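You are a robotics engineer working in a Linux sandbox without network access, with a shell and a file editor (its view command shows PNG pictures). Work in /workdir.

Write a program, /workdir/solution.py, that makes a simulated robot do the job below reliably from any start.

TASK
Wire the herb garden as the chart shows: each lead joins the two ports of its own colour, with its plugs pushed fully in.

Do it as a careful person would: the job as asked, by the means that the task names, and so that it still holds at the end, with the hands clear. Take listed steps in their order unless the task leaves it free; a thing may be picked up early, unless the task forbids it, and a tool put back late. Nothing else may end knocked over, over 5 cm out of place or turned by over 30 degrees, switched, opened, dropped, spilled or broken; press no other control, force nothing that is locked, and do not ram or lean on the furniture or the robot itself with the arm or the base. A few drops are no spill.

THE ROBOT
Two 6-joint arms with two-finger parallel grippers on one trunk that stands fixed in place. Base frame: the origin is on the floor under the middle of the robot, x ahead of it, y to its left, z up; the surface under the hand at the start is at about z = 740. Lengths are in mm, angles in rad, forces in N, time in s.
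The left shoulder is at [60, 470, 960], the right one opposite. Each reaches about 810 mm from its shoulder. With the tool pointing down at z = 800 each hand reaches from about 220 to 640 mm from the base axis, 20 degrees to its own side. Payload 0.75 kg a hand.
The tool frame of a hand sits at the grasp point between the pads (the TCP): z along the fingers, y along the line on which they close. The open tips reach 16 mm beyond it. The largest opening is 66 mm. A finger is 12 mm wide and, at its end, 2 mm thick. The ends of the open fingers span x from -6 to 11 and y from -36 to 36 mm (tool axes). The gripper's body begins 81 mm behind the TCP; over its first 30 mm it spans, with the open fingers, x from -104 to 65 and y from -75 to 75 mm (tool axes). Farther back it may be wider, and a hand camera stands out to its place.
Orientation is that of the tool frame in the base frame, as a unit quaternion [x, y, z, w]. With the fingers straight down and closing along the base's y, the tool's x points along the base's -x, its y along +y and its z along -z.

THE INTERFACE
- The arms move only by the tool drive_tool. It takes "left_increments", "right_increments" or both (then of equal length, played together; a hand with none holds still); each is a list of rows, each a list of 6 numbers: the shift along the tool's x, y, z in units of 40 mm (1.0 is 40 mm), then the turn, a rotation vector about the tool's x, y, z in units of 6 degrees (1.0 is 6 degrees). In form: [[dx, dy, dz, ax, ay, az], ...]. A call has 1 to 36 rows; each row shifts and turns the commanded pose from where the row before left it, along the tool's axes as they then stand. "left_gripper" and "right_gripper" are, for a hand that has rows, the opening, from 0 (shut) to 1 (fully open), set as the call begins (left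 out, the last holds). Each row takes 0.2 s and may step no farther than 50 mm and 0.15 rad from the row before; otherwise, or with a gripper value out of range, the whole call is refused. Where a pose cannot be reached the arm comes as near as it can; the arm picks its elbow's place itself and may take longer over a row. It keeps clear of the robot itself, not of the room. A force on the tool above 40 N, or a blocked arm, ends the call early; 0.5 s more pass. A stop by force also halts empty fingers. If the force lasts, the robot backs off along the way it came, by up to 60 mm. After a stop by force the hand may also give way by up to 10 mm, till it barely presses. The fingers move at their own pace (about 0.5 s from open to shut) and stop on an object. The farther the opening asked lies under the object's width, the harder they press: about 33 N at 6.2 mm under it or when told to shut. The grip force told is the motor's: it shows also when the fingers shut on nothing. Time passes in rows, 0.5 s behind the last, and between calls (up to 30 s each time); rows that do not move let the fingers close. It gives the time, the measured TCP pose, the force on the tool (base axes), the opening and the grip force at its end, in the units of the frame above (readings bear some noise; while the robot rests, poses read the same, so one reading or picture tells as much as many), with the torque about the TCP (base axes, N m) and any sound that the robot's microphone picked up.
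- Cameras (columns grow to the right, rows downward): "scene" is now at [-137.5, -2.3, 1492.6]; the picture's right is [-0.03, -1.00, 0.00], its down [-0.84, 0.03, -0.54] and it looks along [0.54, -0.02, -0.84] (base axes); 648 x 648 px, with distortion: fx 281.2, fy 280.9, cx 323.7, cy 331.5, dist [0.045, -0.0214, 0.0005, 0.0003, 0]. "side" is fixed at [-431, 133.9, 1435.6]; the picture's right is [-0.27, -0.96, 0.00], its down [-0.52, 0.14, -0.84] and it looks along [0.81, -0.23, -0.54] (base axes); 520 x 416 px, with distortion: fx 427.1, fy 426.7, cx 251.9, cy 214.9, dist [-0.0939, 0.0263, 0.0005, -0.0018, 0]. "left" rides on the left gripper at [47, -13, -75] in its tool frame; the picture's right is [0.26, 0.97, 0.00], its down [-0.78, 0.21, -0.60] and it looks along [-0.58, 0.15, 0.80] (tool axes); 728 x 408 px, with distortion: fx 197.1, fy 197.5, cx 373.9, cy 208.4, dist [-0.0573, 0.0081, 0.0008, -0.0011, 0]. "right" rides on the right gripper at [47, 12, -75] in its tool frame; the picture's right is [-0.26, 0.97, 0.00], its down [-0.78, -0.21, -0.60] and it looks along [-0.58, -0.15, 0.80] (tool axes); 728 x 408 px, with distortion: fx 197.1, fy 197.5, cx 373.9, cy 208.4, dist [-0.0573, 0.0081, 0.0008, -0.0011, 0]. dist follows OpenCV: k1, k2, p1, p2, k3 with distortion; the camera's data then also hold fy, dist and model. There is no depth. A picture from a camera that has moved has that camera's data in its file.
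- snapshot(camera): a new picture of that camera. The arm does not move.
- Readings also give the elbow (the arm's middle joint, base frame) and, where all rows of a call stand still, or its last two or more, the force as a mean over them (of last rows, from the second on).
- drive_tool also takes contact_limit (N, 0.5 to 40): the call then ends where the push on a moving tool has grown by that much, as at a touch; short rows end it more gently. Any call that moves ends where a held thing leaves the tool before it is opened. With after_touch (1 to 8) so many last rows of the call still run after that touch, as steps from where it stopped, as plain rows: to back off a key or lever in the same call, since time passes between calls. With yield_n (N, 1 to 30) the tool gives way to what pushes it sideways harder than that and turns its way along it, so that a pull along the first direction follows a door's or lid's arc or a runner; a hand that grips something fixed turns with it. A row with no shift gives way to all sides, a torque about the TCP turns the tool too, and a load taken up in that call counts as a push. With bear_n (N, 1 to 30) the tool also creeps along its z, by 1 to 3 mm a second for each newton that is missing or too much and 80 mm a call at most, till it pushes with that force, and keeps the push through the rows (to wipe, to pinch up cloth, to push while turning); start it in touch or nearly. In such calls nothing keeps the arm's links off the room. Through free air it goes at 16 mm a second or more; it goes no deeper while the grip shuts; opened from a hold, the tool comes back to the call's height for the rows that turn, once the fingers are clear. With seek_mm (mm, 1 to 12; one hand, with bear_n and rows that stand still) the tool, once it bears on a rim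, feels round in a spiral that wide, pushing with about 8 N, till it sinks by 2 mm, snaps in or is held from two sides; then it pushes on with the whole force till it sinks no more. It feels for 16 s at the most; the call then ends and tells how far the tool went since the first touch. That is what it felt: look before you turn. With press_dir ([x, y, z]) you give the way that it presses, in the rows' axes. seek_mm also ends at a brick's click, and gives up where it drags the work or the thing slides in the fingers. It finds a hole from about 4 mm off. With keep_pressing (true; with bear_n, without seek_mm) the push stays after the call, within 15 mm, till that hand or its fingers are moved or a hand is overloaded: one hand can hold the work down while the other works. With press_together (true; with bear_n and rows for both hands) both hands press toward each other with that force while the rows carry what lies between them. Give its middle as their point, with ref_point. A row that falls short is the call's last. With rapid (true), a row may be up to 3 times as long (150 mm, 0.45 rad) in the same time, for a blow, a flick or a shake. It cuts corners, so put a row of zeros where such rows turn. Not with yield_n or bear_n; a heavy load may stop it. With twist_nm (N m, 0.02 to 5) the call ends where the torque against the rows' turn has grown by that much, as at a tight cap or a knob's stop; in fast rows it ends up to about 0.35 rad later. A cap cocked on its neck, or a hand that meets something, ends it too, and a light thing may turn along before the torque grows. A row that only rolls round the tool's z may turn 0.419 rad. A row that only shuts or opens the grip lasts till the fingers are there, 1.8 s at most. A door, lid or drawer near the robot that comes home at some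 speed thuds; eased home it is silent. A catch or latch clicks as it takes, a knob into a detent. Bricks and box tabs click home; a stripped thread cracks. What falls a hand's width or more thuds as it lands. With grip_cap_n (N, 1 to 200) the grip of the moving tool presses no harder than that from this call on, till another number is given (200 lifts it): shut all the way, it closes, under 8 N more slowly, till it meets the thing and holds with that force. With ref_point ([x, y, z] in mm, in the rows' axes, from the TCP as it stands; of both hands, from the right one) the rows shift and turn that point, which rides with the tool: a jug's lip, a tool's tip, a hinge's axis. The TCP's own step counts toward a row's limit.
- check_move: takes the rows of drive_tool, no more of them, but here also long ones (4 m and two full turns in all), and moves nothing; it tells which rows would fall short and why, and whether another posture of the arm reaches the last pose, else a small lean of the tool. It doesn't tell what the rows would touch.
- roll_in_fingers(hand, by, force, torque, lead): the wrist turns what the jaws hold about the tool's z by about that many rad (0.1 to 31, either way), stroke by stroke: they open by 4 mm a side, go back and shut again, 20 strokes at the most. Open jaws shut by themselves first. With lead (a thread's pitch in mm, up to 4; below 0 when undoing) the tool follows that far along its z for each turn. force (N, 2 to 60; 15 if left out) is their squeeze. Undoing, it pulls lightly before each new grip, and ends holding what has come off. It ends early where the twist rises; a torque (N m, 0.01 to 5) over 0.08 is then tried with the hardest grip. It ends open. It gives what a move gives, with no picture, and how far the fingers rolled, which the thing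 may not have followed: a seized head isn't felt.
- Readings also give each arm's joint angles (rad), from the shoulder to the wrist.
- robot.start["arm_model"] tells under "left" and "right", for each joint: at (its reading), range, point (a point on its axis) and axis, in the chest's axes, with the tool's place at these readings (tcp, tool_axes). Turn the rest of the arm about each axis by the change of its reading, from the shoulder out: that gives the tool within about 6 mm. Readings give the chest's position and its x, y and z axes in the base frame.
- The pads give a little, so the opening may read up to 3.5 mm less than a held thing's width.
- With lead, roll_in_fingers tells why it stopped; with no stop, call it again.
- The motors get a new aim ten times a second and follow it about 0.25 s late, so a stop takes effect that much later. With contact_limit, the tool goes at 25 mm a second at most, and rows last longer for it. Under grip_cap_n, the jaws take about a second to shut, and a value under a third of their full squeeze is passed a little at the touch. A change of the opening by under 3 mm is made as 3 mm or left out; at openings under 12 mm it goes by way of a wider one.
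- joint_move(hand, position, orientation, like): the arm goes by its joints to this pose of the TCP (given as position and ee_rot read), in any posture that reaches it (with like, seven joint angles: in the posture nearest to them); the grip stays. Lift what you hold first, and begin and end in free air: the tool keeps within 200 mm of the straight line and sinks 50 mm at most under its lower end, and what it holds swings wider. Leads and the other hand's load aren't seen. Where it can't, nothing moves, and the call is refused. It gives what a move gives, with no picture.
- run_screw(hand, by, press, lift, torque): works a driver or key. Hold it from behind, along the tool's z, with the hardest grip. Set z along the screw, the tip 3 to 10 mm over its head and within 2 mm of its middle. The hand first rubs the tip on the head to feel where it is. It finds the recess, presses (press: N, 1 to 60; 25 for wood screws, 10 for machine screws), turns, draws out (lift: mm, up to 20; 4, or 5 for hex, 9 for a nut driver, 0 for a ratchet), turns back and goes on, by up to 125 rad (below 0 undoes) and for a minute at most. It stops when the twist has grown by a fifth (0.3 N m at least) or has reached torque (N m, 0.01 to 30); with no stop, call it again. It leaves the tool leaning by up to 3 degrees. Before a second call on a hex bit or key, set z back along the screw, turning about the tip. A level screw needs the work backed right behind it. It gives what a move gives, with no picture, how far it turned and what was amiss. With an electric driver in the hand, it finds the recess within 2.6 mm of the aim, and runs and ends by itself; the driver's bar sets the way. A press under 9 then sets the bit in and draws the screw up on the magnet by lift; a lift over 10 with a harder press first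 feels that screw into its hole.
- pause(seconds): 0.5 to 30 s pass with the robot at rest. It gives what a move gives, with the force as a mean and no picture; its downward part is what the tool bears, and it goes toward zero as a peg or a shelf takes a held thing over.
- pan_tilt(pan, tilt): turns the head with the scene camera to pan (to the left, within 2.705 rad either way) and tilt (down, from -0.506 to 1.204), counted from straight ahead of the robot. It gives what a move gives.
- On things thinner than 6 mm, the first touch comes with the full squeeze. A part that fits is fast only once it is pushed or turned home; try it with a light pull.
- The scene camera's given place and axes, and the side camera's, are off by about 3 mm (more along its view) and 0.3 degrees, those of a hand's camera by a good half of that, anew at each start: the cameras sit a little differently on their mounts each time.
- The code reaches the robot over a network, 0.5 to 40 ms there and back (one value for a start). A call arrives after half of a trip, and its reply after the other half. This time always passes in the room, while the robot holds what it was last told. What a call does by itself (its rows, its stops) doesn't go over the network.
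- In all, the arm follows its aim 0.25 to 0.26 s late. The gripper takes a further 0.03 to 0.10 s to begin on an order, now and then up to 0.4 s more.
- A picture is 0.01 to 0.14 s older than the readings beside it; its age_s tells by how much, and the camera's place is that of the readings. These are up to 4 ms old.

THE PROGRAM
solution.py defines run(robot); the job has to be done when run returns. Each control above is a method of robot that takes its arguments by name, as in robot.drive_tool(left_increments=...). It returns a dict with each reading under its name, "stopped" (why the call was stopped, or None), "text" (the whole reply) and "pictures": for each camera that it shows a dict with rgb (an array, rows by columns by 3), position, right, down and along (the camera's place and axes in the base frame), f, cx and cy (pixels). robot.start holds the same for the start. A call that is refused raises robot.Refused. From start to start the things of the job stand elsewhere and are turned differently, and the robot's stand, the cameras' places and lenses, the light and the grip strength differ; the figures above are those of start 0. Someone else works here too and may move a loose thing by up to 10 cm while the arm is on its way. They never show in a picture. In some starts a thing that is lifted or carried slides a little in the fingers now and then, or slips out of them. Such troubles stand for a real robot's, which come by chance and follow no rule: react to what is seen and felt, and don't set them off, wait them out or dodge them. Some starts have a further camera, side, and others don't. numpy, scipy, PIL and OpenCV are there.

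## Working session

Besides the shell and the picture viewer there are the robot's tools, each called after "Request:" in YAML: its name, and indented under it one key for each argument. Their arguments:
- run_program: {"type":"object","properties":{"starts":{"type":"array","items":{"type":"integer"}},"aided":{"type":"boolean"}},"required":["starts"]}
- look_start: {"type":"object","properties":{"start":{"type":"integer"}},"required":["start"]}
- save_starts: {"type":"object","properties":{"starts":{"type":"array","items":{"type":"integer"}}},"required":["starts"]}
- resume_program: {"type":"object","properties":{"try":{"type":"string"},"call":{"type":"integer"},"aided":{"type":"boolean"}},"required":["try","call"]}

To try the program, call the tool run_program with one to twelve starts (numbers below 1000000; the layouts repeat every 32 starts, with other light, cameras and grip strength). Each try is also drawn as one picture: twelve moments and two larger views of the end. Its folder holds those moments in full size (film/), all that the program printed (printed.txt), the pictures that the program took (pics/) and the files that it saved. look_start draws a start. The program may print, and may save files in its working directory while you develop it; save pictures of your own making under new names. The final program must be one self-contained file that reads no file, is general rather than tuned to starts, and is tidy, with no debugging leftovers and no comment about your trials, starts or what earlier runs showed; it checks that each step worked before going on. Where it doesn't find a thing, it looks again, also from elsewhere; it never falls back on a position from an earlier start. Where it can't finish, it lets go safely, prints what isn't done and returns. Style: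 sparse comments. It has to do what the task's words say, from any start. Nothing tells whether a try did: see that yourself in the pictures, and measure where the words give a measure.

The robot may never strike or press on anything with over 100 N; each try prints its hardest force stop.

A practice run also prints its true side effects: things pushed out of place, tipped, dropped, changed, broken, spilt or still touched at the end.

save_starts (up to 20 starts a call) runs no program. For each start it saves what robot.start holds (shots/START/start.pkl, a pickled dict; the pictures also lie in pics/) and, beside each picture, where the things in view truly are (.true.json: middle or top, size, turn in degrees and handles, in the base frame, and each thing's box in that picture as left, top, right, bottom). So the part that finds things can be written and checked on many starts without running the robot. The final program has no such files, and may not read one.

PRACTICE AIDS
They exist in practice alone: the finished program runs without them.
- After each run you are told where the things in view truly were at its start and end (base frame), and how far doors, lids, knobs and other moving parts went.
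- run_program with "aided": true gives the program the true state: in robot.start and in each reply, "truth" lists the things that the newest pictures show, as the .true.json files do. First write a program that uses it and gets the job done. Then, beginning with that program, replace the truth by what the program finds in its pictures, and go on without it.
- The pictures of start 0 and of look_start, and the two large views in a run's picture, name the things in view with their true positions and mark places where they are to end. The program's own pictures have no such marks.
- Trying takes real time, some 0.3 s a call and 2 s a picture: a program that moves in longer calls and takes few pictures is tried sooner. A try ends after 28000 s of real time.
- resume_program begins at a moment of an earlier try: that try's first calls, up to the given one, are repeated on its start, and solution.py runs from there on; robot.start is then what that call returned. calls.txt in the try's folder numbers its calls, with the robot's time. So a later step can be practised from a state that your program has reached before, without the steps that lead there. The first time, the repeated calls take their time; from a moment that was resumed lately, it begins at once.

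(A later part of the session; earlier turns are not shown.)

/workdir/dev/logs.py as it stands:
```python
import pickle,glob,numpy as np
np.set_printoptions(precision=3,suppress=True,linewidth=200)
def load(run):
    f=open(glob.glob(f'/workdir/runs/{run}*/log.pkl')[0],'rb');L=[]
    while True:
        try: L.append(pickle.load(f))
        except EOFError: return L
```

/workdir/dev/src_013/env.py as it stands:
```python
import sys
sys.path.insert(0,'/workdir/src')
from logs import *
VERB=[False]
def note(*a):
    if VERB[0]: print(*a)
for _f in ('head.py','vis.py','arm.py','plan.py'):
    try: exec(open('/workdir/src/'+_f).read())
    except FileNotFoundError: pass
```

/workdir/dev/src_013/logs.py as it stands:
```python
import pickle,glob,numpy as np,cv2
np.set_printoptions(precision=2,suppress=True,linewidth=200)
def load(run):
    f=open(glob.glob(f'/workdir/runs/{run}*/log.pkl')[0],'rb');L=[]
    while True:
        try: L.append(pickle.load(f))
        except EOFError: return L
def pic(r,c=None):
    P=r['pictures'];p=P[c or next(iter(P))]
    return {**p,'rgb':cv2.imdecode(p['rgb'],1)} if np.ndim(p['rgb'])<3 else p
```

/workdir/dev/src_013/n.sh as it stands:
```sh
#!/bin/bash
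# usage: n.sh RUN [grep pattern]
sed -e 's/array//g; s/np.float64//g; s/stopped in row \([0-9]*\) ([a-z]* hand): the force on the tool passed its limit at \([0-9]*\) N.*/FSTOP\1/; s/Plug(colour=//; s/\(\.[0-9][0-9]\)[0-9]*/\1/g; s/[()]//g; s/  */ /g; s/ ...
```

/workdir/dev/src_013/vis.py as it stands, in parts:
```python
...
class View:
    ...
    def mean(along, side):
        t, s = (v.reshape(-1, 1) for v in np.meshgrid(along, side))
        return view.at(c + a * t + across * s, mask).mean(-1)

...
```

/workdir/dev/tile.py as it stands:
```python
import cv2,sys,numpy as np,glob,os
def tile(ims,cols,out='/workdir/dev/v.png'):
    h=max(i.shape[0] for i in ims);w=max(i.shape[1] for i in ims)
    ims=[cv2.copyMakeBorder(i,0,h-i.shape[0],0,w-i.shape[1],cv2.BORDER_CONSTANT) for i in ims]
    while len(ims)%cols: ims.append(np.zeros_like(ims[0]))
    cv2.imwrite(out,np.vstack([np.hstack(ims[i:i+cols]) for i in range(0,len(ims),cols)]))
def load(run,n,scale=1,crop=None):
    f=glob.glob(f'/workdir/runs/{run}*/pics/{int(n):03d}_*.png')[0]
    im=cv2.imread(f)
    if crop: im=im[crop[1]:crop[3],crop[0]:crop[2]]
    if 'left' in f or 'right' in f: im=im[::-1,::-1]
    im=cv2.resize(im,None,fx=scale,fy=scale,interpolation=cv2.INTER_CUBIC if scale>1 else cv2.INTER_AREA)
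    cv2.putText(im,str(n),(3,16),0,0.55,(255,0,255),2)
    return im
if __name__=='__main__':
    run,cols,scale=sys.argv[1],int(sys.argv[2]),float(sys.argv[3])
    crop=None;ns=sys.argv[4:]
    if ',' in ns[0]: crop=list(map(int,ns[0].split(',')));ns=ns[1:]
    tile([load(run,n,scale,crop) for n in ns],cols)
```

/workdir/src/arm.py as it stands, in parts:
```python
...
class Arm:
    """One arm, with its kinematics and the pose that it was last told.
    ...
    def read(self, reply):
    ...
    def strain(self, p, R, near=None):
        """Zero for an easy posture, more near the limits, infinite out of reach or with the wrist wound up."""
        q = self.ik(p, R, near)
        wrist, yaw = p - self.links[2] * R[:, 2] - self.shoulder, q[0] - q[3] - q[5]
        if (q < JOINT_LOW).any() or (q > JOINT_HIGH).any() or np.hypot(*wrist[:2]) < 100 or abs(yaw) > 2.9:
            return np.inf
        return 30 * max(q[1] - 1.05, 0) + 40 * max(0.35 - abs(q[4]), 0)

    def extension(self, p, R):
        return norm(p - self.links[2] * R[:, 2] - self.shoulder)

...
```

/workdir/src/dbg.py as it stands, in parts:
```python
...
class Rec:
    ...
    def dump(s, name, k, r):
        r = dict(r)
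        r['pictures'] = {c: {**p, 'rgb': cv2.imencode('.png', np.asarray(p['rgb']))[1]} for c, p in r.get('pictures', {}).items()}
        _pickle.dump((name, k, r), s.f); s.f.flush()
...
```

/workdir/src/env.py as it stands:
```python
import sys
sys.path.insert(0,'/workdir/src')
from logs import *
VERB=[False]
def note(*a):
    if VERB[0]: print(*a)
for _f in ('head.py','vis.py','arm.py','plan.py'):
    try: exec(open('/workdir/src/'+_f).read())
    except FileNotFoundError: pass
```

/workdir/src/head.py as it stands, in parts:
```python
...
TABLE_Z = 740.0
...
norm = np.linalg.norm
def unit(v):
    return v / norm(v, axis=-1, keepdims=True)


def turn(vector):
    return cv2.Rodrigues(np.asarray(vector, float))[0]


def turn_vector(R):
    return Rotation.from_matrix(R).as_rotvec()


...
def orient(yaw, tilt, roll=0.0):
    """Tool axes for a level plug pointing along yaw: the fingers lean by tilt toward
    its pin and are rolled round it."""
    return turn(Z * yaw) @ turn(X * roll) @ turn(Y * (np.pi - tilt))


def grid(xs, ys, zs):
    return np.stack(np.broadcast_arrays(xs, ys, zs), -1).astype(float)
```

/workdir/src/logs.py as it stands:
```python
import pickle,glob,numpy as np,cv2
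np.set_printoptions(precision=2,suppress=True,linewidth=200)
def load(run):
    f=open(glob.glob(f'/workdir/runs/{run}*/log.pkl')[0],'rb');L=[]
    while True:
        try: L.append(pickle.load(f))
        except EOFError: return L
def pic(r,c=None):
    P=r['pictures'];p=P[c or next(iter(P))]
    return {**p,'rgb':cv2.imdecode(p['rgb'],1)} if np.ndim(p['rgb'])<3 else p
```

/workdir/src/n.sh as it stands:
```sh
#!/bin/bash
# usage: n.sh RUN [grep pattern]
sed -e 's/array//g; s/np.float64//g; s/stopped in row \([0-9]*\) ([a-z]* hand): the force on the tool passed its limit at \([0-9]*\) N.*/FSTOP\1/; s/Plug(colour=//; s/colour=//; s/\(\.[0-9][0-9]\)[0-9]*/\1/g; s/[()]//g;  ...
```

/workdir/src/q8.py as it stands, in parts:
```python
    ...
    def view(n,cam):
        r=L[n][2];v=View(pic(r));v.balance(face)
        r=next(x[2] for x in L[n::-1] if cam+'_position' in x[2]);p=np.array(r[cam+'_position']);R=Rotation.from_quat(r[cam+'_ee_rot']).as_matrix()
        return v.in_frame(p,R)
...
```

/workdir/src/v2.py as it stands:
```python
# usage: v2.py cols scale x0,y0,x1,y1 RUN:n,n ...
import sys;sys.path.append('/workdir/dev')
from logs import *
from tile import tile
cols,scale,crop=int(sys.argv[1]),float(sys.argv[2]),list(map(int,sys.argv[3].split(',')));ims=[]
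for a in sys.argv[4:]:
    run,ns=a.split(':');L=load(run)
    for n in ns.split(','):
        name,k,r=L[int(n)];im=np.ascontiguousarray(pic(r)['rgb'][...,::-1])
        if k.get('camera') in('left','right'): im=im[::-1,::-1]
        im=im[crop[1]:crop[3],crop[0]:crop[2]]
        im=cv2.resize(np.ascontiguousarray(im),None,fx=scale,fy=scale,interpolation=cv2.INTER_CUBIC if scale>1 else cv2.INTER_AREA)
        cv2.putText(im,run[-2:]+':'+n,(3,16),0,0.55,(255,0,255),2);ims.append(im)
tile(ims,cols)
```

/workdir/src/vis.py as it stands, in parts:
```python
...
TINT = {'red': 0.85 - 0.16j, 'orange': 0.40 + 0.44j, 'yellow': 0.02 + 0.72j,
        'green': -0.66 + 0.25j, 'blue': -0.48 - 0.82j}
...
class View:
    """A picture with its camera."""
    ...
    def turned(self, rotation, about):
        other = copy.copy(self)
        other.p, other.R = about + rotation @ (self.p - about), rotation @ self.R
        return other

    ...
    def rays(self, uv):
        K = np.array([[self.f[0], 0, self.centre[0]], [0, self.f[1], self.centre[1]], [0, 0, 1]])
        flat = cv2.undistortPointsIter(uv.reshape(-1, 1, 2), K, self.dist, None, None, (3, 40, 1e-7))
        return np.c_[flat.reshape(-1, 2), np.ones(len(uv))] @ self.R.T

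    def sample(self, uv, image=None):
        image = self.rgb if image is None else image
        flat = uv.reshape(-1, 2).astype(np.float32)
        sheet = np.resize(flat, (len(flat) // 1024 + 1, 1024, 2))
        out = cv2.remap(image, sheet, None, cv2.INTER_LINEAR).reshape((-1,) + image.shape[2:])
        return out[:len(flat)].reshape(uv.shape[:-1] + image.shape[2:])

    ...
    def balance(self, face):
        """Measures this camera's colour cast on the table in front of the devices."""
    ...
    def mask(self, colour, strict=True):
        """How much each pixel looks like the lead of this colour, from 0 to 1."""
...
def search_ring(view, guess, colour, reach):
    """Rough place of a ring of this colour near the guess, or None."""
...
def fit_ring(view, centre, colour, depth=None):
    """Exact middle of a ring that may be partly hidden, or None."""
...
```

```bash
cd /workdir/src; W=150 ./n.sh 024_start212 | awk '/t 366.60/{f=1} /t 388.60/{f=0} f' | grep -vE 'track' | head -24;  W=150 ./n.sh 024_start212 | awk '/t 964.70/{f=1} /t 984.50/{f=0} f' | grep -vE 'track' | head -20; W=170 ./n.sh 024_start214 | awk '/t 941.00/{f=1} /t 1034.50/{f=0} f' | grep -vE 'track|down|lying|held fit' | head -48
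```

```text
PLUG 'yellow' [424.5 16. 747. ] 270 left [37. 0. -24.] [556. -10. 782.] t 366.60
 pic 308 left
 skew [-3. 3.9 7.9]
 pic 310 left
 skew [0.2 0.3 0.8]
 pic 312 left
 skew [0.2 0. -0.6]
 pic 314 left
 skew [-0.2 -1.7 0.8]
 pic 316 left
 skew [0.1 1.5 -0.6]
 mouth [556. -10. 782.] [0. 0. 0.]
 FAIL yellow waiting
 pic 323 scene
ports 3.20 3.20
 pic 324 scene
 red [1.22, [452.5, 461.5], 81] [453, 460, 747, 84, 551, -58, 782, 177]
 orange [1.24, [446.5, -690.5], 276, 1.04, [379. , -180.5], 110, 0.45, [435. , 349.5], 90] [373, -172, 747, 105, 451, -710, 747, 102]
 yellow [1.13, [429. , 421.5], 90, 1.12, [422.5, 16. ], 265, 0.11, [397., -196.], 95] [427, 421, 747, 99, 422, -3, 747, 81]
 green [1.18, [373.5, -572.5], 279, 1.02, [401. , -191.5], 95, 0.38, [372. , -543.5], 90] [401, -187, 747, 104, 372, -584, 747, 95]
 blue [1.12, [419., -658.], 280, 0.97, [361. , -104.5], 90] [361, -100, 747, 87, 417, -669, 747, 96]
 options [316, 'green', -192, 'P', 344, 'yellow', 16, 'P', 360, 'orange', -180, 'P', 400, 'blue', -104, 'P', 854, 'red', 462, 'P', 1346, 'green', -192
PLUG 'red' [457. 461.5 747. ] 79 left [30. 0. 6.] [556. 258. 782.] t 964.70
 pic 767 left
 skew [-1.5 0.8 -6.4]
 pic 769 left
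 skew [0.9 1.6 -3.7]
 pic 771 left
 skew [-0.9 0.8 3.3]
 pic 773 left
 skew [0. 0.7 0.3]
 pic 775 left
 skew [-0.7 0.5 3.1]
 mouth [556. 258. 782.] [0. 0. 0.]
 FAIL red waiting
 pic 782 scene
ports 4.82 4.82
 pic 783 scene
 red [1.18, [453., 459.], 84] [454, 457, 747, 83, 551, -58, 782, 178]
 orange [1.26, [453. , -677.5], 280, 0.46, [406. , -373.5], 100] [551, -142, 782, 177, 455, -691, 747, 97]
 yellow [] [394, -993, 7, 47, 316, -871, 7, 56]
 options [870, 'orange', -678, 'P', 884, 'red', 459, 'P', 1900, 'orange', -678, 'M', 1914, 'red', 459, 'M']
PLUG 'red' [460.5 553.5 747. ] 79 left [30. 0. 6.] [558. 354. 782.] t 941.00
 pic 699 left
 skew [-0.8 2.8 -5. ]
 ring [562.1 349.2 775.3] 72
 pic 701 left
 skew [0. -0.9 -2.6]
 ring [564. 349. 777.6] 72
 mouth [564. 349. 777.6] [6. -5. -4.4]
 pic 705 left
 pic 707 left
 pic 709 left
 fingers blocked 0.00 at 0 nudge None covered 0.00 dip -0.24
 touch [-1.3 -0.1 -2. ] [-1.4 -0.5 -3.9]
 shut 12.50 [0.4 1.2 20.9]
 pic 719 left
 leads 0
 pic 720 left
 held [0.8, 1.4, 15.8], 33.0 12.50 [437, 557, 816, 175, 90] [0.4 1.2 20.9] 30.00
 aim -26 [0.2 -1.5 0.2] [0. 0. 0.] [-10.9 4.7 5.4] [497, 342, 782, 86, 91]
 aim -12 [0.9 -0.1 0.8] [0. 0.9 -0.1] [-12.1 5.7 4.3] [512, 343, 780, 83, 91]
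 pic 725 left
 held [1.7, 0.9, 13.3], 36.0 12.50 [512, 343, 780, 83, 91] [0.8 1.4 15.8] 31.50
 ring [570. 351.3 777. ] 42
 aim -3 [1.8 0.5 0.5] [0. 1. -0.6] [-10.5 5. 5.7] [528, 346, 779, 35, 96]
 CUT left FSTOP5
 aim 8 [-9. 1.1 -0.8] [0. 0.7 -0.9] [-3.9 0.5 1.2] [528, 346, 779, 33, 96]
 pic 731 left
 held None 12.50 [480, 347, 785, 31, 96] [1.2 1.1 14.6] 35.55
 aim -26 [1. 1.7 0.6] [0. 0.7 -0.9] [-11.7 5.3 4.8] [503, 347, 781, 29, 96]
 aim -12 [1.2 -1. -0.1] [0. -0.3 -1.3] [-12. 4. 4.3] [518, 345, 779, 179, 98]
 pic 734 left
 held [1.8, 0.8, 12.2], 31.0 12.50 [518, 345, 779, 179, 98] [1.2 1.1 14.6] 35.55
 ring [571.4 352.3 778.4] 39
 aim -3 [-0.8 -0.4 -0.5] [0. 0.3 -1.2] [-22.1 6.2 9.1] [528, 347, 779, 174, 95]
 CUT left FSTOP5
 aim 8 [-11.9 -0.2 -1.3] [0. 0.5 -0.9] [-2.4 -0.4 0.7] [528, 346, 779, 175, 95]
 pic 740 left
 held [1.6, 1. , 14.5], 28.0 12.50 [483, 349, 786, 173, 95] [1.5 1. 13.4] 31.50
 aim -26 [0.5 0.6 -1.4] [0. 0.5 -0.9] [-13. 4.2 3.9] [506, 348, 781, 166, 94]
 aim -12 [0.2 0.1 0.5] [0. 0.2 -0.1] [-11.6 5. 4.7] [520, 347, 781, 167, 94]
 pic 743 left
 held [1.6, 0.8, 13.3], 28.8 12.50 [520, 347, 781, 167, 94] [1.5 1. 14. ] 29.75
 ring [570.3 352.6 775.7] 31
 aim -3 [-0.3 -1.1 0.3] [0. 0.2 -0.4] [-13.8 5.1 4.5] [528, 347, 780, 167, 94]
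 CUT left FSTOP6
 aim 8 [-10.8 -1. -0.6] [0. 0.8 -0.6] [-2. 0.2 -0.1] [528, 346, 780, 171, 93]
 pic 749 left
 held [1.5, 1.4, 14.9], 27.2 12.50 [482, 348, 782, 163, 93] [1.5 0.9 13.6] 29.25
```

```bash
cd /workdir/src; python3 v2.py 3 0.88 0,0,728,408 024_start212:308,310,316,767,769,775 024_start214:699,701,725
```

```text
(no output)
```

View /workdir/dev/v.png

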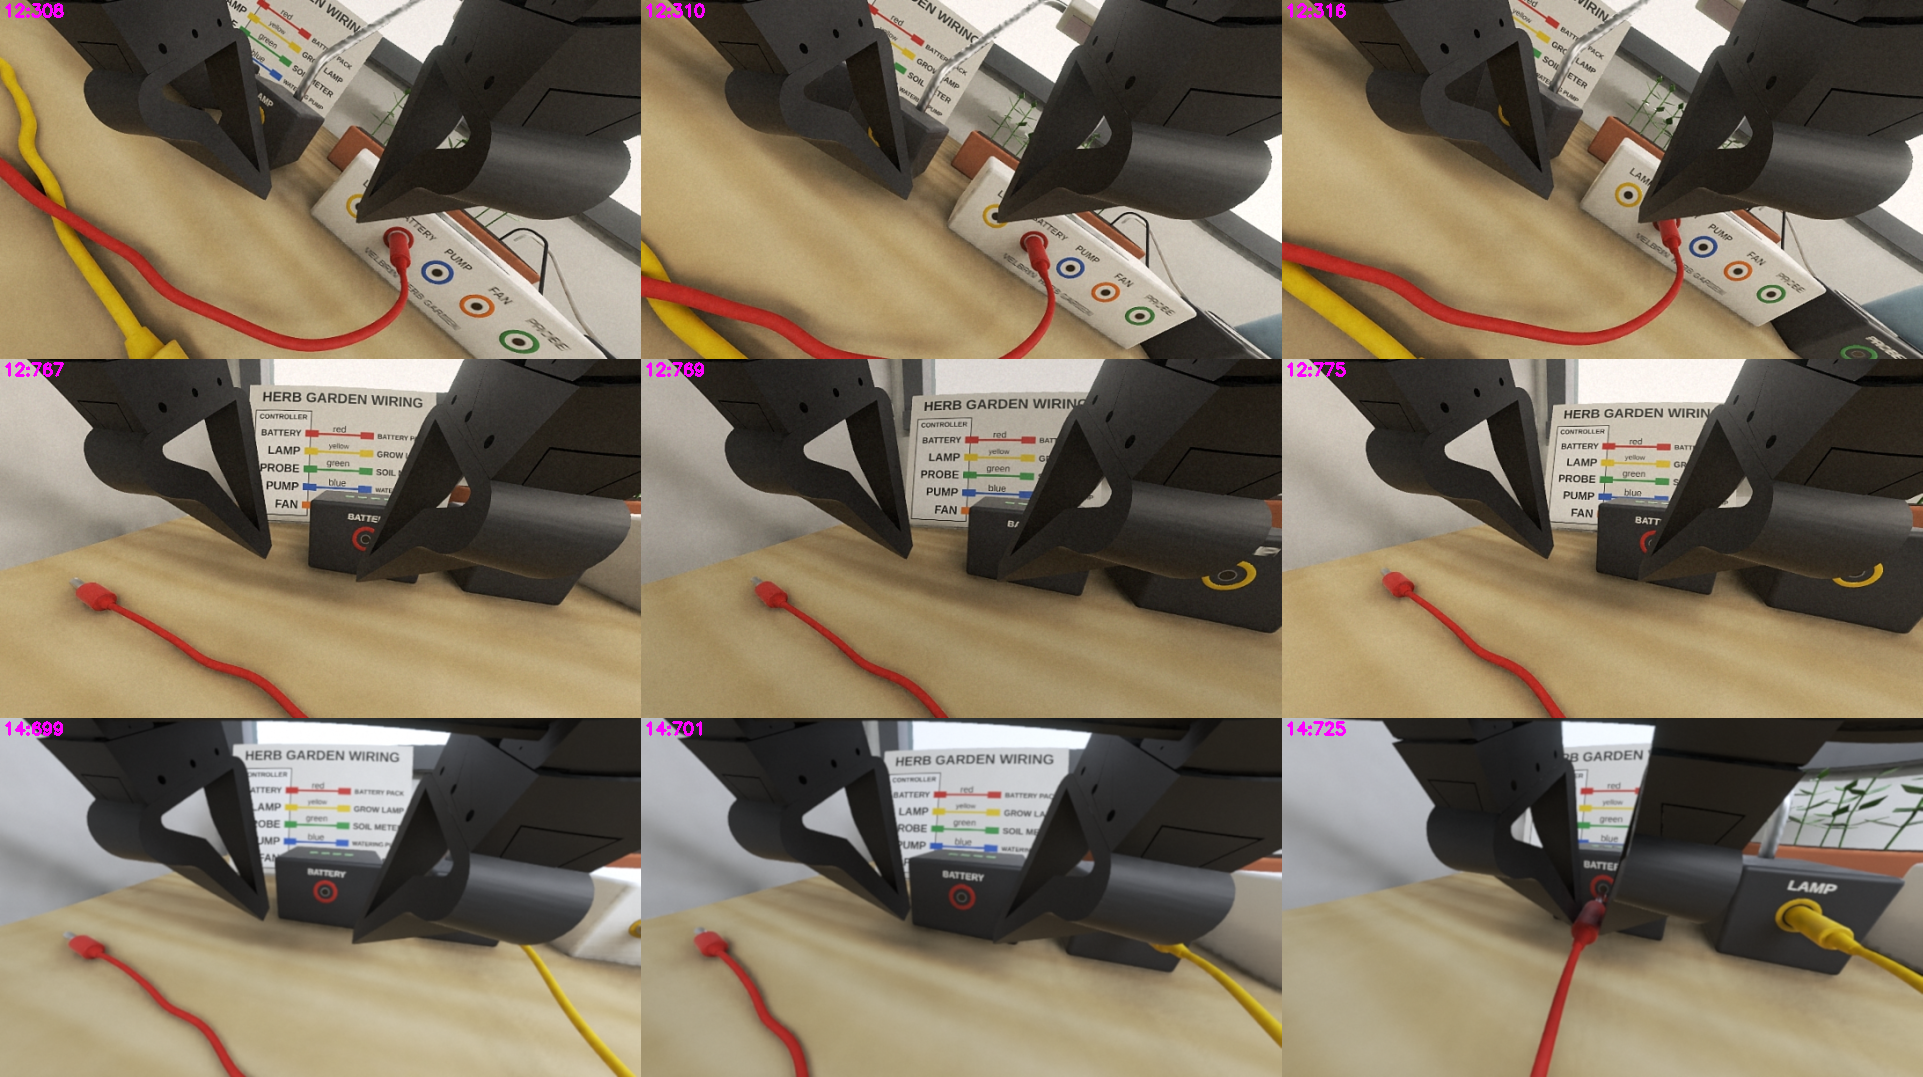

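```bash
cd /workdir/src; cat > q10.py <<'E'
# ring depth errors vs truth
import re,glob,sys,numpy as np
np.set_printoptions(precision=1,suppress=True,linewidth=200)
V=lambda s:np.array(s.replace(',',' ').split(),float)
rows=[]
for run in sys.argv[1:]:
  for d in sorted(glob.glob(f'/workdir/runs/{run}*')):
    T=open(d+'/notes.txt').read()
    face=float(re.search(r'ports \[.*?\[ *(\d+)\.',T)[1]);face=455+50*round((face-455)/50)
    for blk in T.split('\nPLUG ')[1:]:
        blk=blk.split('scene')[0]
        m=re.search(r'mouth \[(.*?)\] \[(.*?)\]',blk);a=re.search(r'aim -12 \[(.*?)\] \[.*?\] \[.*?\] \[\((.*?)\)\][\s\S]*?(?:ring \[(.*?)\] (\d+)|aim -3)',blk)
        if not(m and a and a[3]): continue
        mouth=V(m[1]);err=V(a[1]);tr=V(a[2])
        true_x=mouth[0]-12+err[0]+(face-(tr[0]+34))
        rows.append((d[-6:],blk.split("'")[1],'left' in blk[:90],mouth[0]-true_x,V(a[3])[0]-true_x,int(a[4]),*V(m[2])))
R=np.array([r[2:] for r in rows],float)
print(len(R));print('full',np.percentile(R[:,1],[0,2,10,50,90,98,100]),R[:,1].std());print('part',np.percentile(R[:,2],[0,2,10,50,90,98,100]),R[:,2].std())
for w in(.25,.5): print(w,((1-w)*R[:,1]+w*R[:,2]).std())
print('offsets',[np.percentile(R[:,i],[0,2,10,50,90,98,100]) for i in(4,5,6)])
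for r in sorted(rows,key=lambda r:-abs(r[4]-np.median(R[:,2])))[:8]: print(r[:3],np.array(r[3:]))
E
python3 q10.py 022 023 024
cat > q11.py <<'E'
# dataset of levelling pictures
from env import *
import re
out=[]
for run in sys.argv[1:]:
  for d in sorted(glob.glob(f'/workdir/runs/{run}*')):
    name=d.split('/')[-1];L=load(name);T=open(d+'/notes.txt').read()
    face=float(re.search(r'ports \[.*?\[ *(\d+)\.',T)[1])
    for blk in T.split('\nPLUG ')[1:]:
        head=blk.split('\n')[0];col=blk.split("'")[1];place=np.array(re.findall(r'\[(.*?)\]',head)[-1].split(),float)
        for m in re.finditer(r'pic (\d+) (left|right)\n\s+skew \[(.*?)\]',blk.split('scene')[0]):
            n=int(m[1]);cam=m[2];r=next(x[2] for x in L[n::-1] if cam+'_position' in x[2])
            out.append(dict(run=name,n=n,cam=cam,col=col,place=place,face=face,pic=L[n][2]['pictures'][cam],p=np.array(r[cam+'_position']),rot=r[cam+'_ee_rot'],q=np.array(r[cam+'_joint angles']),step=np.array(m[3].split(),float),model=L[0][2]['arm_model'][cam]))
pickle.dump(out,open('/workdir/dev/level.pkl','wb'));print(len(out))
E
python3 q11.py 022 023 024
```

```text
229
full [-8.6 -5.  -2.5 -0.3  1.3  2.7  9.5] 1.819294893243804
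part [-6.8 -4.6 -2.4 -0.4  2.   4.  10.1] 2.0467169248989983
0.25 1.8111701289862427
0.5 1.8485240208508429
offsets [array([-14. , -10.9,  -7.2,   0.4,  10. ,  12.5,  17.1]), array([-25.4, -22.2, -12.1,  -2.9,  10.4,  15. ,  20.6]), array([-7.5, -6.2, -4.8, -2.1,  0.9,  2.3,  3.8])]
('art209', 'red', True) [ 9.5 10.1 42.  17.1  6.4  2.3]
('art214', 'red', True) [ 2.1  8.1 42.   6.  -5.  -4.4]
('art206', 'blue', False) [-8.6 -6.8 44.  -0.8 -0.3 -3.8]
('art196', 'green', False) [-6.  -6.2 49.  -5.1 -0.4 -2.8]
('art209', 'yellow', True) [ 2.8  4.9 42.  11.5  5.3  0.5]
('tart13', 'orange', False) [-1.4 -5.6 33.   2.1 -7.2 -5. ]
('art206', 'red', True) [ 3.3  4.4 38.   7.4 -7.5  2.3]
('start9', 'blue', False) [-5.9 -5.1 44.  -2.2 11.7 -2. ]
572
```

```bash
cd /workdir/src; cat > q12.py <<'E'
from env import *
sys.path.append('/workdir/dev');from tile import tile
D=pickle.load(open('/workdir/dev/level.pkl','rb'))
def segs(view):
    found = cv2.createLineSegmentDetector().detect(np.uint8(255 * (view.rgb.mean(-1) / 255) ** 0.7))[0]
    ends = np.reshape([] if found is None else found, (-1, 2, 2)).astype(float)
    leads = cv2.dilate(np.max([view.mask(c) for c in TINT], 0), np.ones((9, 9)))
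    return ends[(norm(ends[:, 0] - ends[:, 1], axis=1) > 14) & (view.sample(ends.mean(1), leads) < 0.4)]
if __name__=='__main__':
  acc={}
  for d in D:
    v=View({**d['pic'],'rgb':cv2.imdecode(d['pic']['rgb'],1)});v.balance(d['face'])
    k=d['run'],d['cam'];acc[k]=turn(np.radians(d['step']))@acc.get(k,np.eye(3));d['skew']=np.degrees(turn_vector(acc[k]))
    d['ends']=segs(v);d['rays']=np.stack([v.rays(d['ends'][:,0]),v.rays(d['ends'][:,1])],1);d['eye']=v.p
  pickle.dump(D,open('/workdir/dev/level2.pkl','wb'))
  last=None
  for d in D:
    if d['cam']=='left':
        if d['run']!=last: print('\n'+d['run'][-3:],end=' ');last=d['run']
        print(f"{d['col'][0]}{d['place'][1]:.0f}:{d['skew'][0]:.0f},{d['skew'][1]:.0f},{d['skew'][2]:.1f}",end=' ')
E
python3 q12.py | cut -c1-210
```

```text
t10 y62:2,-1,-4.0 y62:2,-2,-4.0 r200:2,-1,-3.9 r200:2,-2,-3.8 
t13 y40:2,0,1.3 y40:2,0,1.1 r-2:1,-1,1.6 r-2:1,-0,1.5 y174:2,-0,0.7 y174:2,-1,0.1 r308:1,0,0.4 r308:1,-0,0.3 
rt8 y34:1,-2,-1.4 y34:1,-2,-0.5 r-6:1,-1,-1.2 r-6:2,-2,-0.7 y166:1,-2,-1.6 y166:2,-2,-1.7 r302:1,-3,-2.6 r302:1,-4,-2.6 
rt9 y88:-2,0,0.9 y88:-2,0,1.1 r44:-1,0,0.9 r44:-1,0,1.2 y222:-1,-1,0.9 y222:-1,-0,1.4 r356:-1,-1,0.7 r356:-7,-1,0.7 
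192 y66:0,1,0.1 y66:-0,1,0.9 r198:-0,-0,0.8 r198:-0,-1,0.5 
193 r-6:-2,2,4.9 r-6:-2,2,4.9 y34:-2,2,5.2 y34:-2,2,4.7 y166:-2,2,5.5 y166:-1,1,5.3 r300:-2,0,3.7 r300:-2,1,4.8 
194 r-10:1,-0,0.1 r-10:1,-0,-0.0 y28:1,-0,0.3 y28:0,-0,0.3 y162:1,-1,0.0 y162:0,-1,0.0 r298:1,-0,-0.9 r298:0,1,-0.4 
195 y-12:-2,3,3.3 y-12:-2,3,3.2 y120:-3,1,2.1 y120:-2,1,3.1 r256:-2,2,4.0 r256:-2,-0,4.8 
196 r-2:-1,1,0.1 r-2:-1,1,-0.2 y42:-1,0,0.1 y42:-1,0,0.2 y172:-1,1,-0.5 y172:-1,0,-0.0 r306:-1,1,0.5 r306:-1,2,0.6 
197 y36:1,0,2.2 y36:1,1,2.0 r-6:0,-0,2.3 r-6:0,-0,2.5 y166:1,-0,1.2 y166:1,-2,2.1 r300:1,-0,1.4 r300:1,-1,1.5 
198 y-22:-2,0,0.9 y-22:-2,-1,0.8 y108:-2,-1,1.7 y108:-2,-0,-0.4 r240:-2,1,0.7 r240:-2,0,1.4 
199 y70:3,-3,-5.4 y70:3,-4,-4.9 r204:4,-3,-4.8 r204:4,-3,-3.9 
203 r-8:-2,1,2.1 r-8:-2,1,2.1 y30:-1,1,2.2 y30:-1,1,2.3 y164:-1,-0,2.4 y164:-1,-0,2.3 r302:-1,-0,1.5 r302:-1,-0,2.0 
204 r-6:2,-2,-1.4 r-6:3,-2,-1.1 y34:3,-2,-1.4 y34:3,-2,-1.3 y168:3,-2,-2.1 y168:3,-2,-2.3 r300:3,-1,-2.3 r300:3,-1,-1.8 
206 y38:2,0,0.0 y38:2,0,0.1 r-4:2,-0,0.2 r-4:2,0,0.2 y168:2,1,0.1 y168:2,-0,0.3 r300:2,-1,0.4 r300:2,-1,0.1 
207 y-16:2,-1,-1.6 y-16:2,-1,-1.8 y116:1,-1,-2.3 y116:1,-0,-2.1 r248:2,-0,-3.0 r248:1,1,-2.0 
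208 y30:1,-1,-2.9 y30:1,-1,-3.1 r-12:2,-0,-3.4 r-12:2,-0,-3.1 y160:1,-0,-3.7 y160:1,-1,-3.7 r296:1,0,-3.5 r296:1,0,-3.7 
209 r-10:1,-1,-1.0 r-10:1,-1,-1.2 y34:1,-1,-1.1 y34:1,-1,-1.2 y162:1,-2,-1.3 y162:2,-4,-3.7 r298:1,-7,-1.8 r298:1,-7,-2.4 
210 r-12:4,-3,-5.7 r-12:4,-3,-5.7 y32:3,-3,-5.9 y32:3,-3,-5.8 y162:4,-2,-6.5 y162:3,-1,-6.2 r296:3,0,-7.0 r296:4,-1,-7.2 
211 r-8:4,-3,-2.9 r-8:4,-3,-2.8 y38:4,-2,-3.1 y38:4,-3,-3.1 y168:4,-2,-5.2 y168:4,-2,-4.1 r306:4,-0,-4.6 r306:4,-1,-4.6 
212 y-10:-3,4,7.9 y-10:-3,4,8.7 y-10:-3,4,8.1 y-10:-3,2,8.9 y-10:-3,4,8.3 y-8:-3,2,8.1 y-8:-3,3,8.0 y-8:-3,4,7.5 y-8:-3,4,7.5 y-8:-3,4,8.0 r258:-4,5,1.6 r258:-3,7,-2.0 r258:-4,7,1.2 r258:-4,8,1.6 r258:-5,8,4.6 
213 y-18:-1,1,2.8 y-18:-0,1,2.8 y114:0,1,2.7 y114:0,2,3.0 r246:0,0,2.8 r246:0,0,3.0 
214 y88:-1,-0,-1.3 y88:-1,-1,-1.1 r44:-1,-0,-1.1 r44:-1,-1,-1.2 y218:-1,-1,-0.6 y218:-1,-2,-0.7 r354:-2,1,-5.7 r354:-2,0,-8.3 
215 y38:-1,0,-1.3 y38:-1,0,-1.4 r-6:-0,1,-1.7 r-6:-0,1,-1.5 y170:-1,1,-1.0 y170:-0,1,-0.5 r306:-6,1,-1.3 r306:-12,1,-1.2 
```

```bash
cd /workdir/src; cat > q13.py <<'E'
from env import *
D=pickle.load(open('/workdir/dev/level2.pkl','rb'))
def est(d,prior,top,spans,W):
    rays=d['rays']@prior.T;length=norm(d['ends'][:,0]-d['ends'][:,1],axis=1)
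    eye=d['p']+prior@(d['eye']-d['p'])
    mid=unit(rays).mean(1);keep=(mid[:,2]*(d['face']-eye[0])<(top-eye[2])*mid[:,0])|(mid[:,0]<=0) if top else np.ones(len(mid),bool)
    rays,length=rays[keep],length[keep]
    normals,best=unit(np.cross(rays[:,0],rays[:,1])),np.zeros(3)
    for span in spans:
        g=np.linspace(-span,span,15)
        turns=best+grid(g[:,None,None],g[:,None],g).reshape(-1,3)
        misfit=abs(normals+np.cross(turns[:,None],normals)).min(-1)/np.maximum(0.004+0.25/length,span/12)
        best=turns[(np.exp(-misfit**2/2)@np.sqrt(length)-turns**2@W).argmax()]
    return turn(best)@prior
import collections
G=collections.defaultdict(list)
for d in D: G[d['run'],d['cam']].append(d)
W0=np.array([800,3000,800.])
def run(top,later,Wl,show=False):
    E=[];F=[]
    for k,g in G.items():
        ref=np.median([d['skew'] for d in g[:6]],0);S=np.eye(3)
        for i,d in enumerate(g):
            S=est(d,S,top,(0.14,0.02) if i<2 else later,W0 if i<2 else Wl);e=np.degrees(turn_vector(S))-ref
            E.append((k,d['col'],d['place'][1],d['n'],e))
    A=np.array([e[-1] for e in E]);m=abs(A).max(1)
    print(top,later,Wl,'std',A.std(0),'>3:',(m>3).sum(),'>4:',(m>4).sum(),'max',m.max())
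    if show:
        for e in sorted(E,key=lambda e:-abs(e[-1]).max())[:10]: print('  ',*e)
if __name__=='__main__':
    run(0,(0.14,0.02),W0,1);run(825,(0.14,0.02),W0,1);run(0,(0.05,0.01),np.array([1e4]*3));run(825,(0.05,0.01),np.array([1e4]*3),1)
E
time python3 q13.py
```

```text
0 (0.14, 0.02) [ 800. 3000.  800.] std [0.8  0.95 1.12] >3: 24 >4: 21 max 11.053302084807207
   ('024_start215', 'left') red 306.0 814 [-11.05   0.09  -0.2 ]
   ('024_start212', 'left') red 258.0 848 [  0.36  -1.73 -10.71]
   ('024_start214', 'left') red 354.0 699 [-2.08 -3.57 -8.55]
   ('024_start212', 'left') red 258.0 844 [-0.68  0.81 -7.55]
   ('024_start212', 'left') red 258.0 840 [-1.02  3.08 -6.67]
   ('024_start212', 'left') red 258.0 771 [-1.04  3.22 -6.67]
   ('024_start212', 'left') red 258.0 842 [-1.04  2.74 -6.36]
   ('024_start209', 'left') red 298.0 682 [ 0.19 -5.97 -1.2 ]
   ('022_start13', 'left') red 308.0 661 [-0.91  1.4  -5.96]
   ('024_start214', 'left') red 354.0 701 [-5.76 -3.78 -5.96]
825 (0.14, 0.02) [ 800. 3000.  800.] std [0.57 0.84 1.11] >3: 21 >4: 12 max 6.8965685295349
   ('024_start213', 'right') blue -102.0 297 [1.42 1.48 6.9 ]
   ('023_start196', 'left') red -2.0 197 [-2.87  0.81 -5.12]
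   ('024_start204', 'left') red 300.0 832 [-2.6  -0.42 -4.79]
   ('023_start195', 'right') orange -478.0 835 [-4.61  2.48 -0.83]
   ('023_start194', 'left') red -10.0 192 [-2.87 -1.61 -4.48]
   ('023_start194', 'left') red -10.0 190 [-2.73 -1.11 -4.47]
   ('023_start198', 'right') orange -486.0 771 [-4.44  0.08 -2.26]
   ('023_start197', 'right') blue -50.0 559 [0.85 0.09 4.14]
   ('023_start195', 'right') orange -478.0 837 [-4.12  2.51 -1.98]
   ('023_start198', 'right') orange -486.0 769 [-4.1  -0.26 -0.79]
0 (0.05, 0.01) [10000. 10000. 10000.] std [0.4  0.75 0.53] >3: 3 >4: 0 max 3.997328832967634
825 (0.05, 0.01) [10000. 10000. 10000.] std [0.45 0.8  0.87] >3: 10 >4: 6 max 6.8965685295349
   ('024_start213', 'right') blue -102.0 297 [1.42 1.48 6.9 ]
   ('023_start196', 'left') red -2.0 197 [-2.87  0.81 -5.12]
   ('023_start194', 'left') red -10.0 192 [-2.87 -1.61 -4.48]
   ('023_start194', 'left') red -10.0 190 [-2.73 -1.11 -4.47]
   ('024_start212', 'left') yellow -10.0 308 [-0.14 -4.1  -0.36]
   ('024_start203', 'left') red -8.0 236 [-0.99 -0.93 -4.05]
   ('023_start196', 'left') red -2.0 199 [ 0.1   0.08 -3.97]
   ('023_start194', 'left') yellow 28.0 310 [-3.03 -1.46 -3.82]
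   ('024_start203', 'left') red -8.0 238 [-0.84 -0.44 -3.55]
   ('023_start195', 'right') blue -96.0 220 [ 1.24 -0.03  3.14]
real	2m21.981s
user	3m20.899s
sys	0m4.463s
```

```bash
cd /workdir/src; cat > q14.py <<'E'
from env import *
exec(open('job.py').read())
D=pickle.load(open('/workdir/dev/level2.pkl','rb'))
for d in D:
    if d['run']=='024_start212' and d['n'] in(316,767):
        v=View({**d['pic'],'rgb':cv2.imdecode(d['pic']['rgb'],1)});v.balance(d['face']);v=v.turned(turn(np.radians([-3,4,8])),d['p'])
        r=search_ring(v,d['place'],d['col'],50);print(d['n'],r,r is not None and fit_ring(v,r,d['col']),d['place'])
S=pickle.load(open('/workdir/shots/0/start.pkl','rb'))
class Fake: start=S
arms=[Arm(Fake(),n) for n in('left','right')]
for face in(455,505,555):
  for y0 in(-533,-383):
    for arm in arms:
        side=np.sign(arm.shoulder[1]);out=[]
        for back,dy,yaw in((100,100,0.0),(100,100,0.3),(90,110,0.25)):
            p=np.array([face-back,y0+384+side*dy,TABLE_Z+95]);R=orient(-side*yaw,0.5)
            out.append((round(float(arm.strain(p,R)),1),round(arm.extension(p,R))))
        print(face,y0,arm.name,out)
E
python3 q14.py
```

```text
316 [534.48 -41.75 789.48] [538.62 -42.8  787.95] [556. -10. 782.]
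767 [545.52 222.25 786.99] [552.4  220.53 783.79] [556. 258. 782.]
455 -533 left [(0.0, 558), (0.0, 534), (0.0, 532)]
455 -533 right [(0.0, 302), (2.6, 285), (2.2, 287)]
455 -383 left [(0.0, 422), (0.0, 400), (0.0, 400)]
455 -383 right [(0.0, 424), (0.0, 402), (0.0, 401)]
505 -533 left [(0.0, 578), (0.0, 555), (0.0, 554)]
505 -533 right [(0.0, 337), (2.8, 322), (2.3, 326)]
505 -383 left [(0.0, 448), (0.0, 428), (0.0, 429)]
505 -383 right [(0.0, 450), (0.0, 429), (0.0, 430)]
555 -533 left [(inf, 601), (0.0, 579), (0.0, 579)]
555 -533 right [(0.0, 375), (1.7, 363), (1.1, 367)]
555 -383 left [(0.0, 478), (0.0, 459), (0.0, 461)]
555 -383 right [(0.0, 479), (0.0, 460), (0.0, 462)]
```

```bash
cd /workdir/src; cat > q15.py <<'E'
import re,glob,sys,numpy as np
np.set_printoptions(precision=0,suppress=True,linewidth=200)
V=lambda s:np.array(s.replace(',',' ').split(),float)
for run in sys.argv[1:]:
  for d in sorted(glob.glob(f'/workdir/runs/{run}*')):
    T=open(d+'/notes.txt').read();o={'left':[],'right':[]};mo={'left':[],'right':[]}
    for m in re.finditer(r"\n(?:PLUG|MOVE|DRAW) colour='\w+' \[(.*?)\] \S+ (left|right)([\s\S]*?)scene",T):
        f=re.search(r'lying \d\S+ \[.*?\] \S+ \(array\(\[(.*?)\]',m[3])
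        if f: o[m[2]].append(V(f[1])-V(m[1]))
        f=re.search(r'mouth \[.*?\] \[(.*?)\]',m[3])
        if f: mo[m[2]].append(V(f[1]))
    print(d[-3:],*[f"{k[0]} port {mo[k][0]} plugs min {np.min(o[k],0)} max {np.max(o[k],0)} |" for k in o])
E
python3 q15.py 023 024
```

```text
192 l port [-4. -8.  3.] plugs min [-2. -5. -0.] max [8. 1. 1.] | r port [ 3. -7. -4.] plugs min [ -9. -14.  -7.] max [-0.  8. -1.] |
193 l port [-11. -16.  -0.] plugs min [-4. -9. -7.] max [ 2. -4. -2.] | r port [ 0. -4. -4.] plugs min [-6. -1. -8.] max [ 8.  6. -2.] |
194 l port [-1. -1.  2.] plugs min [-4. -2. -2.] max [ 2.  7. -1.] | r port [ 7. -2. -2.] plugs min [-6. -9. -8.] max [-0. 14.  1.] |
195 l port [ -8. -18.   1.] plugs min [-13. -11.  -8.] max [ 8. -2. -1.] | r port [  7. -22.  -8.] plugs min [-17. -24.  -8.] max [1. 6. 5.] |
196 l port [ -3. -10.   2.] plugs min [-10. -10.  -4.] max [ 4. -4.  1.] | r port [-4. -0. -2.] plugs min [ -9.  -6. -10.] max [ 2. -0. -1.] |
197 l port [ 0. -7.  0.] plugs min [ 2. -6. -5.] max [ 7. -2.  0.] | r port [ 5. -9. -5.] plugs min [-4. -7. -7.] max [ 9. -2. -2.] |
198 l port [10.  9. -0.] plugs min [-2.  2. -5.] max [ 6. 15. -0.] | r port [12. -6. -3.] plugs min [-1. -8. -4.] max [ 9. 11. -0.] |
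199 l port [ 7. 10. -4.] plugs min [-16. -15.  -8.] max [-6.  5.  2.] | r port [ 2. -7. -2.] plugs min [-11. -12.  -4.] max [ 2. -1.  2.] |
203 l port [-7. -2.  1.] plugs min [-12.  -7.  -3.] max [-6.  4.  1.] | r port [-9. 11.  2.] plugs min [-8.  3. -7.] max [ 1. 10.  0.] |
204 l port [-10.   1.   0.] plugs min [-14. -11.  -9.] max [4. 2. 4.] | r port [-5. -4. -2.] plugs min [-16.  -9.  -8.] max [ 6. 10. -1.] |
206 l port [  2. -12.   0.] plugs min [-2. -6. -4.] max [12.  6.  4.] | r port [-0.  5. -2.] plugs min [-5. -7. -9.] max [18. 10.  1.] |
207 l port [-7.  2.  1.] plugs min [-12.  -3.  -4.] max [-4.  4. -1.] | r port [-4. 11. -1.] plugs min [-16.  -4. -10.] max [-1. 17.  4.] |
208 l port [-1.  3. -1.] plugs min [-12.   0.  -5.] max [ 2. 12. -0.] | r port [-1. -1. -5.] plugs min [-11.  -4.  -6.] max [-2. 11. -2.] |
209 l port [10.  6. -1.] plugs min [-1. -9. -7.] max [12.  5. -1.] | r port [ 7. -1. -5.] plugs min [ -8.  -9. -11.] max [21. 16. -0.] |
210 l port [ 1.  7. -2.] plugs min [-9.  3. -4.] max [-0. 10. -1.] | r port [-4. -1. -3.] plugs min [-10.  -1.  -6.] max [ 1.  4. -2.] |
211 l port [-1.  4.  0.] plugs min [ -7. -13.  -7.] max [18. -0.  4.] | r port [ 7.  5. -0.] plugs min [ -3. -12.  -9.] max [10.  8.  2.] |
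212 l port [0. 0. 0.] plugs min [ -3. -17.  -5.] max [9. 4. 2.] | r port [  2. -19.  -4.] plugs min [-15. -12.  -8.] max [10.  1.  4.] |
213 l port [-7. -2.  2.] plugs min [-11.  -6.  -5.] max [-1.  3. -0.] | r port [-2.  7. -3.] plugs min [-10.  -8.  -8.] max [ 2. 15.  0.] |
214 l port [ 8.  3. -4.] plugs min [ -4. -12.  -6.] max [ 4.  2. -4.] | r port [ 1. -3. -2.] plugs min [ -7. -10.  -6.] max [ 0.  4. -1.] |
215 l port [ 6. -5. -4.] plugs min [-13. -14.  -9.] max [10.  8.  0.] | r port [ 3. -9. -5.] plugs min [-9. -7. -8.] max [10.  9.  0.] |
```

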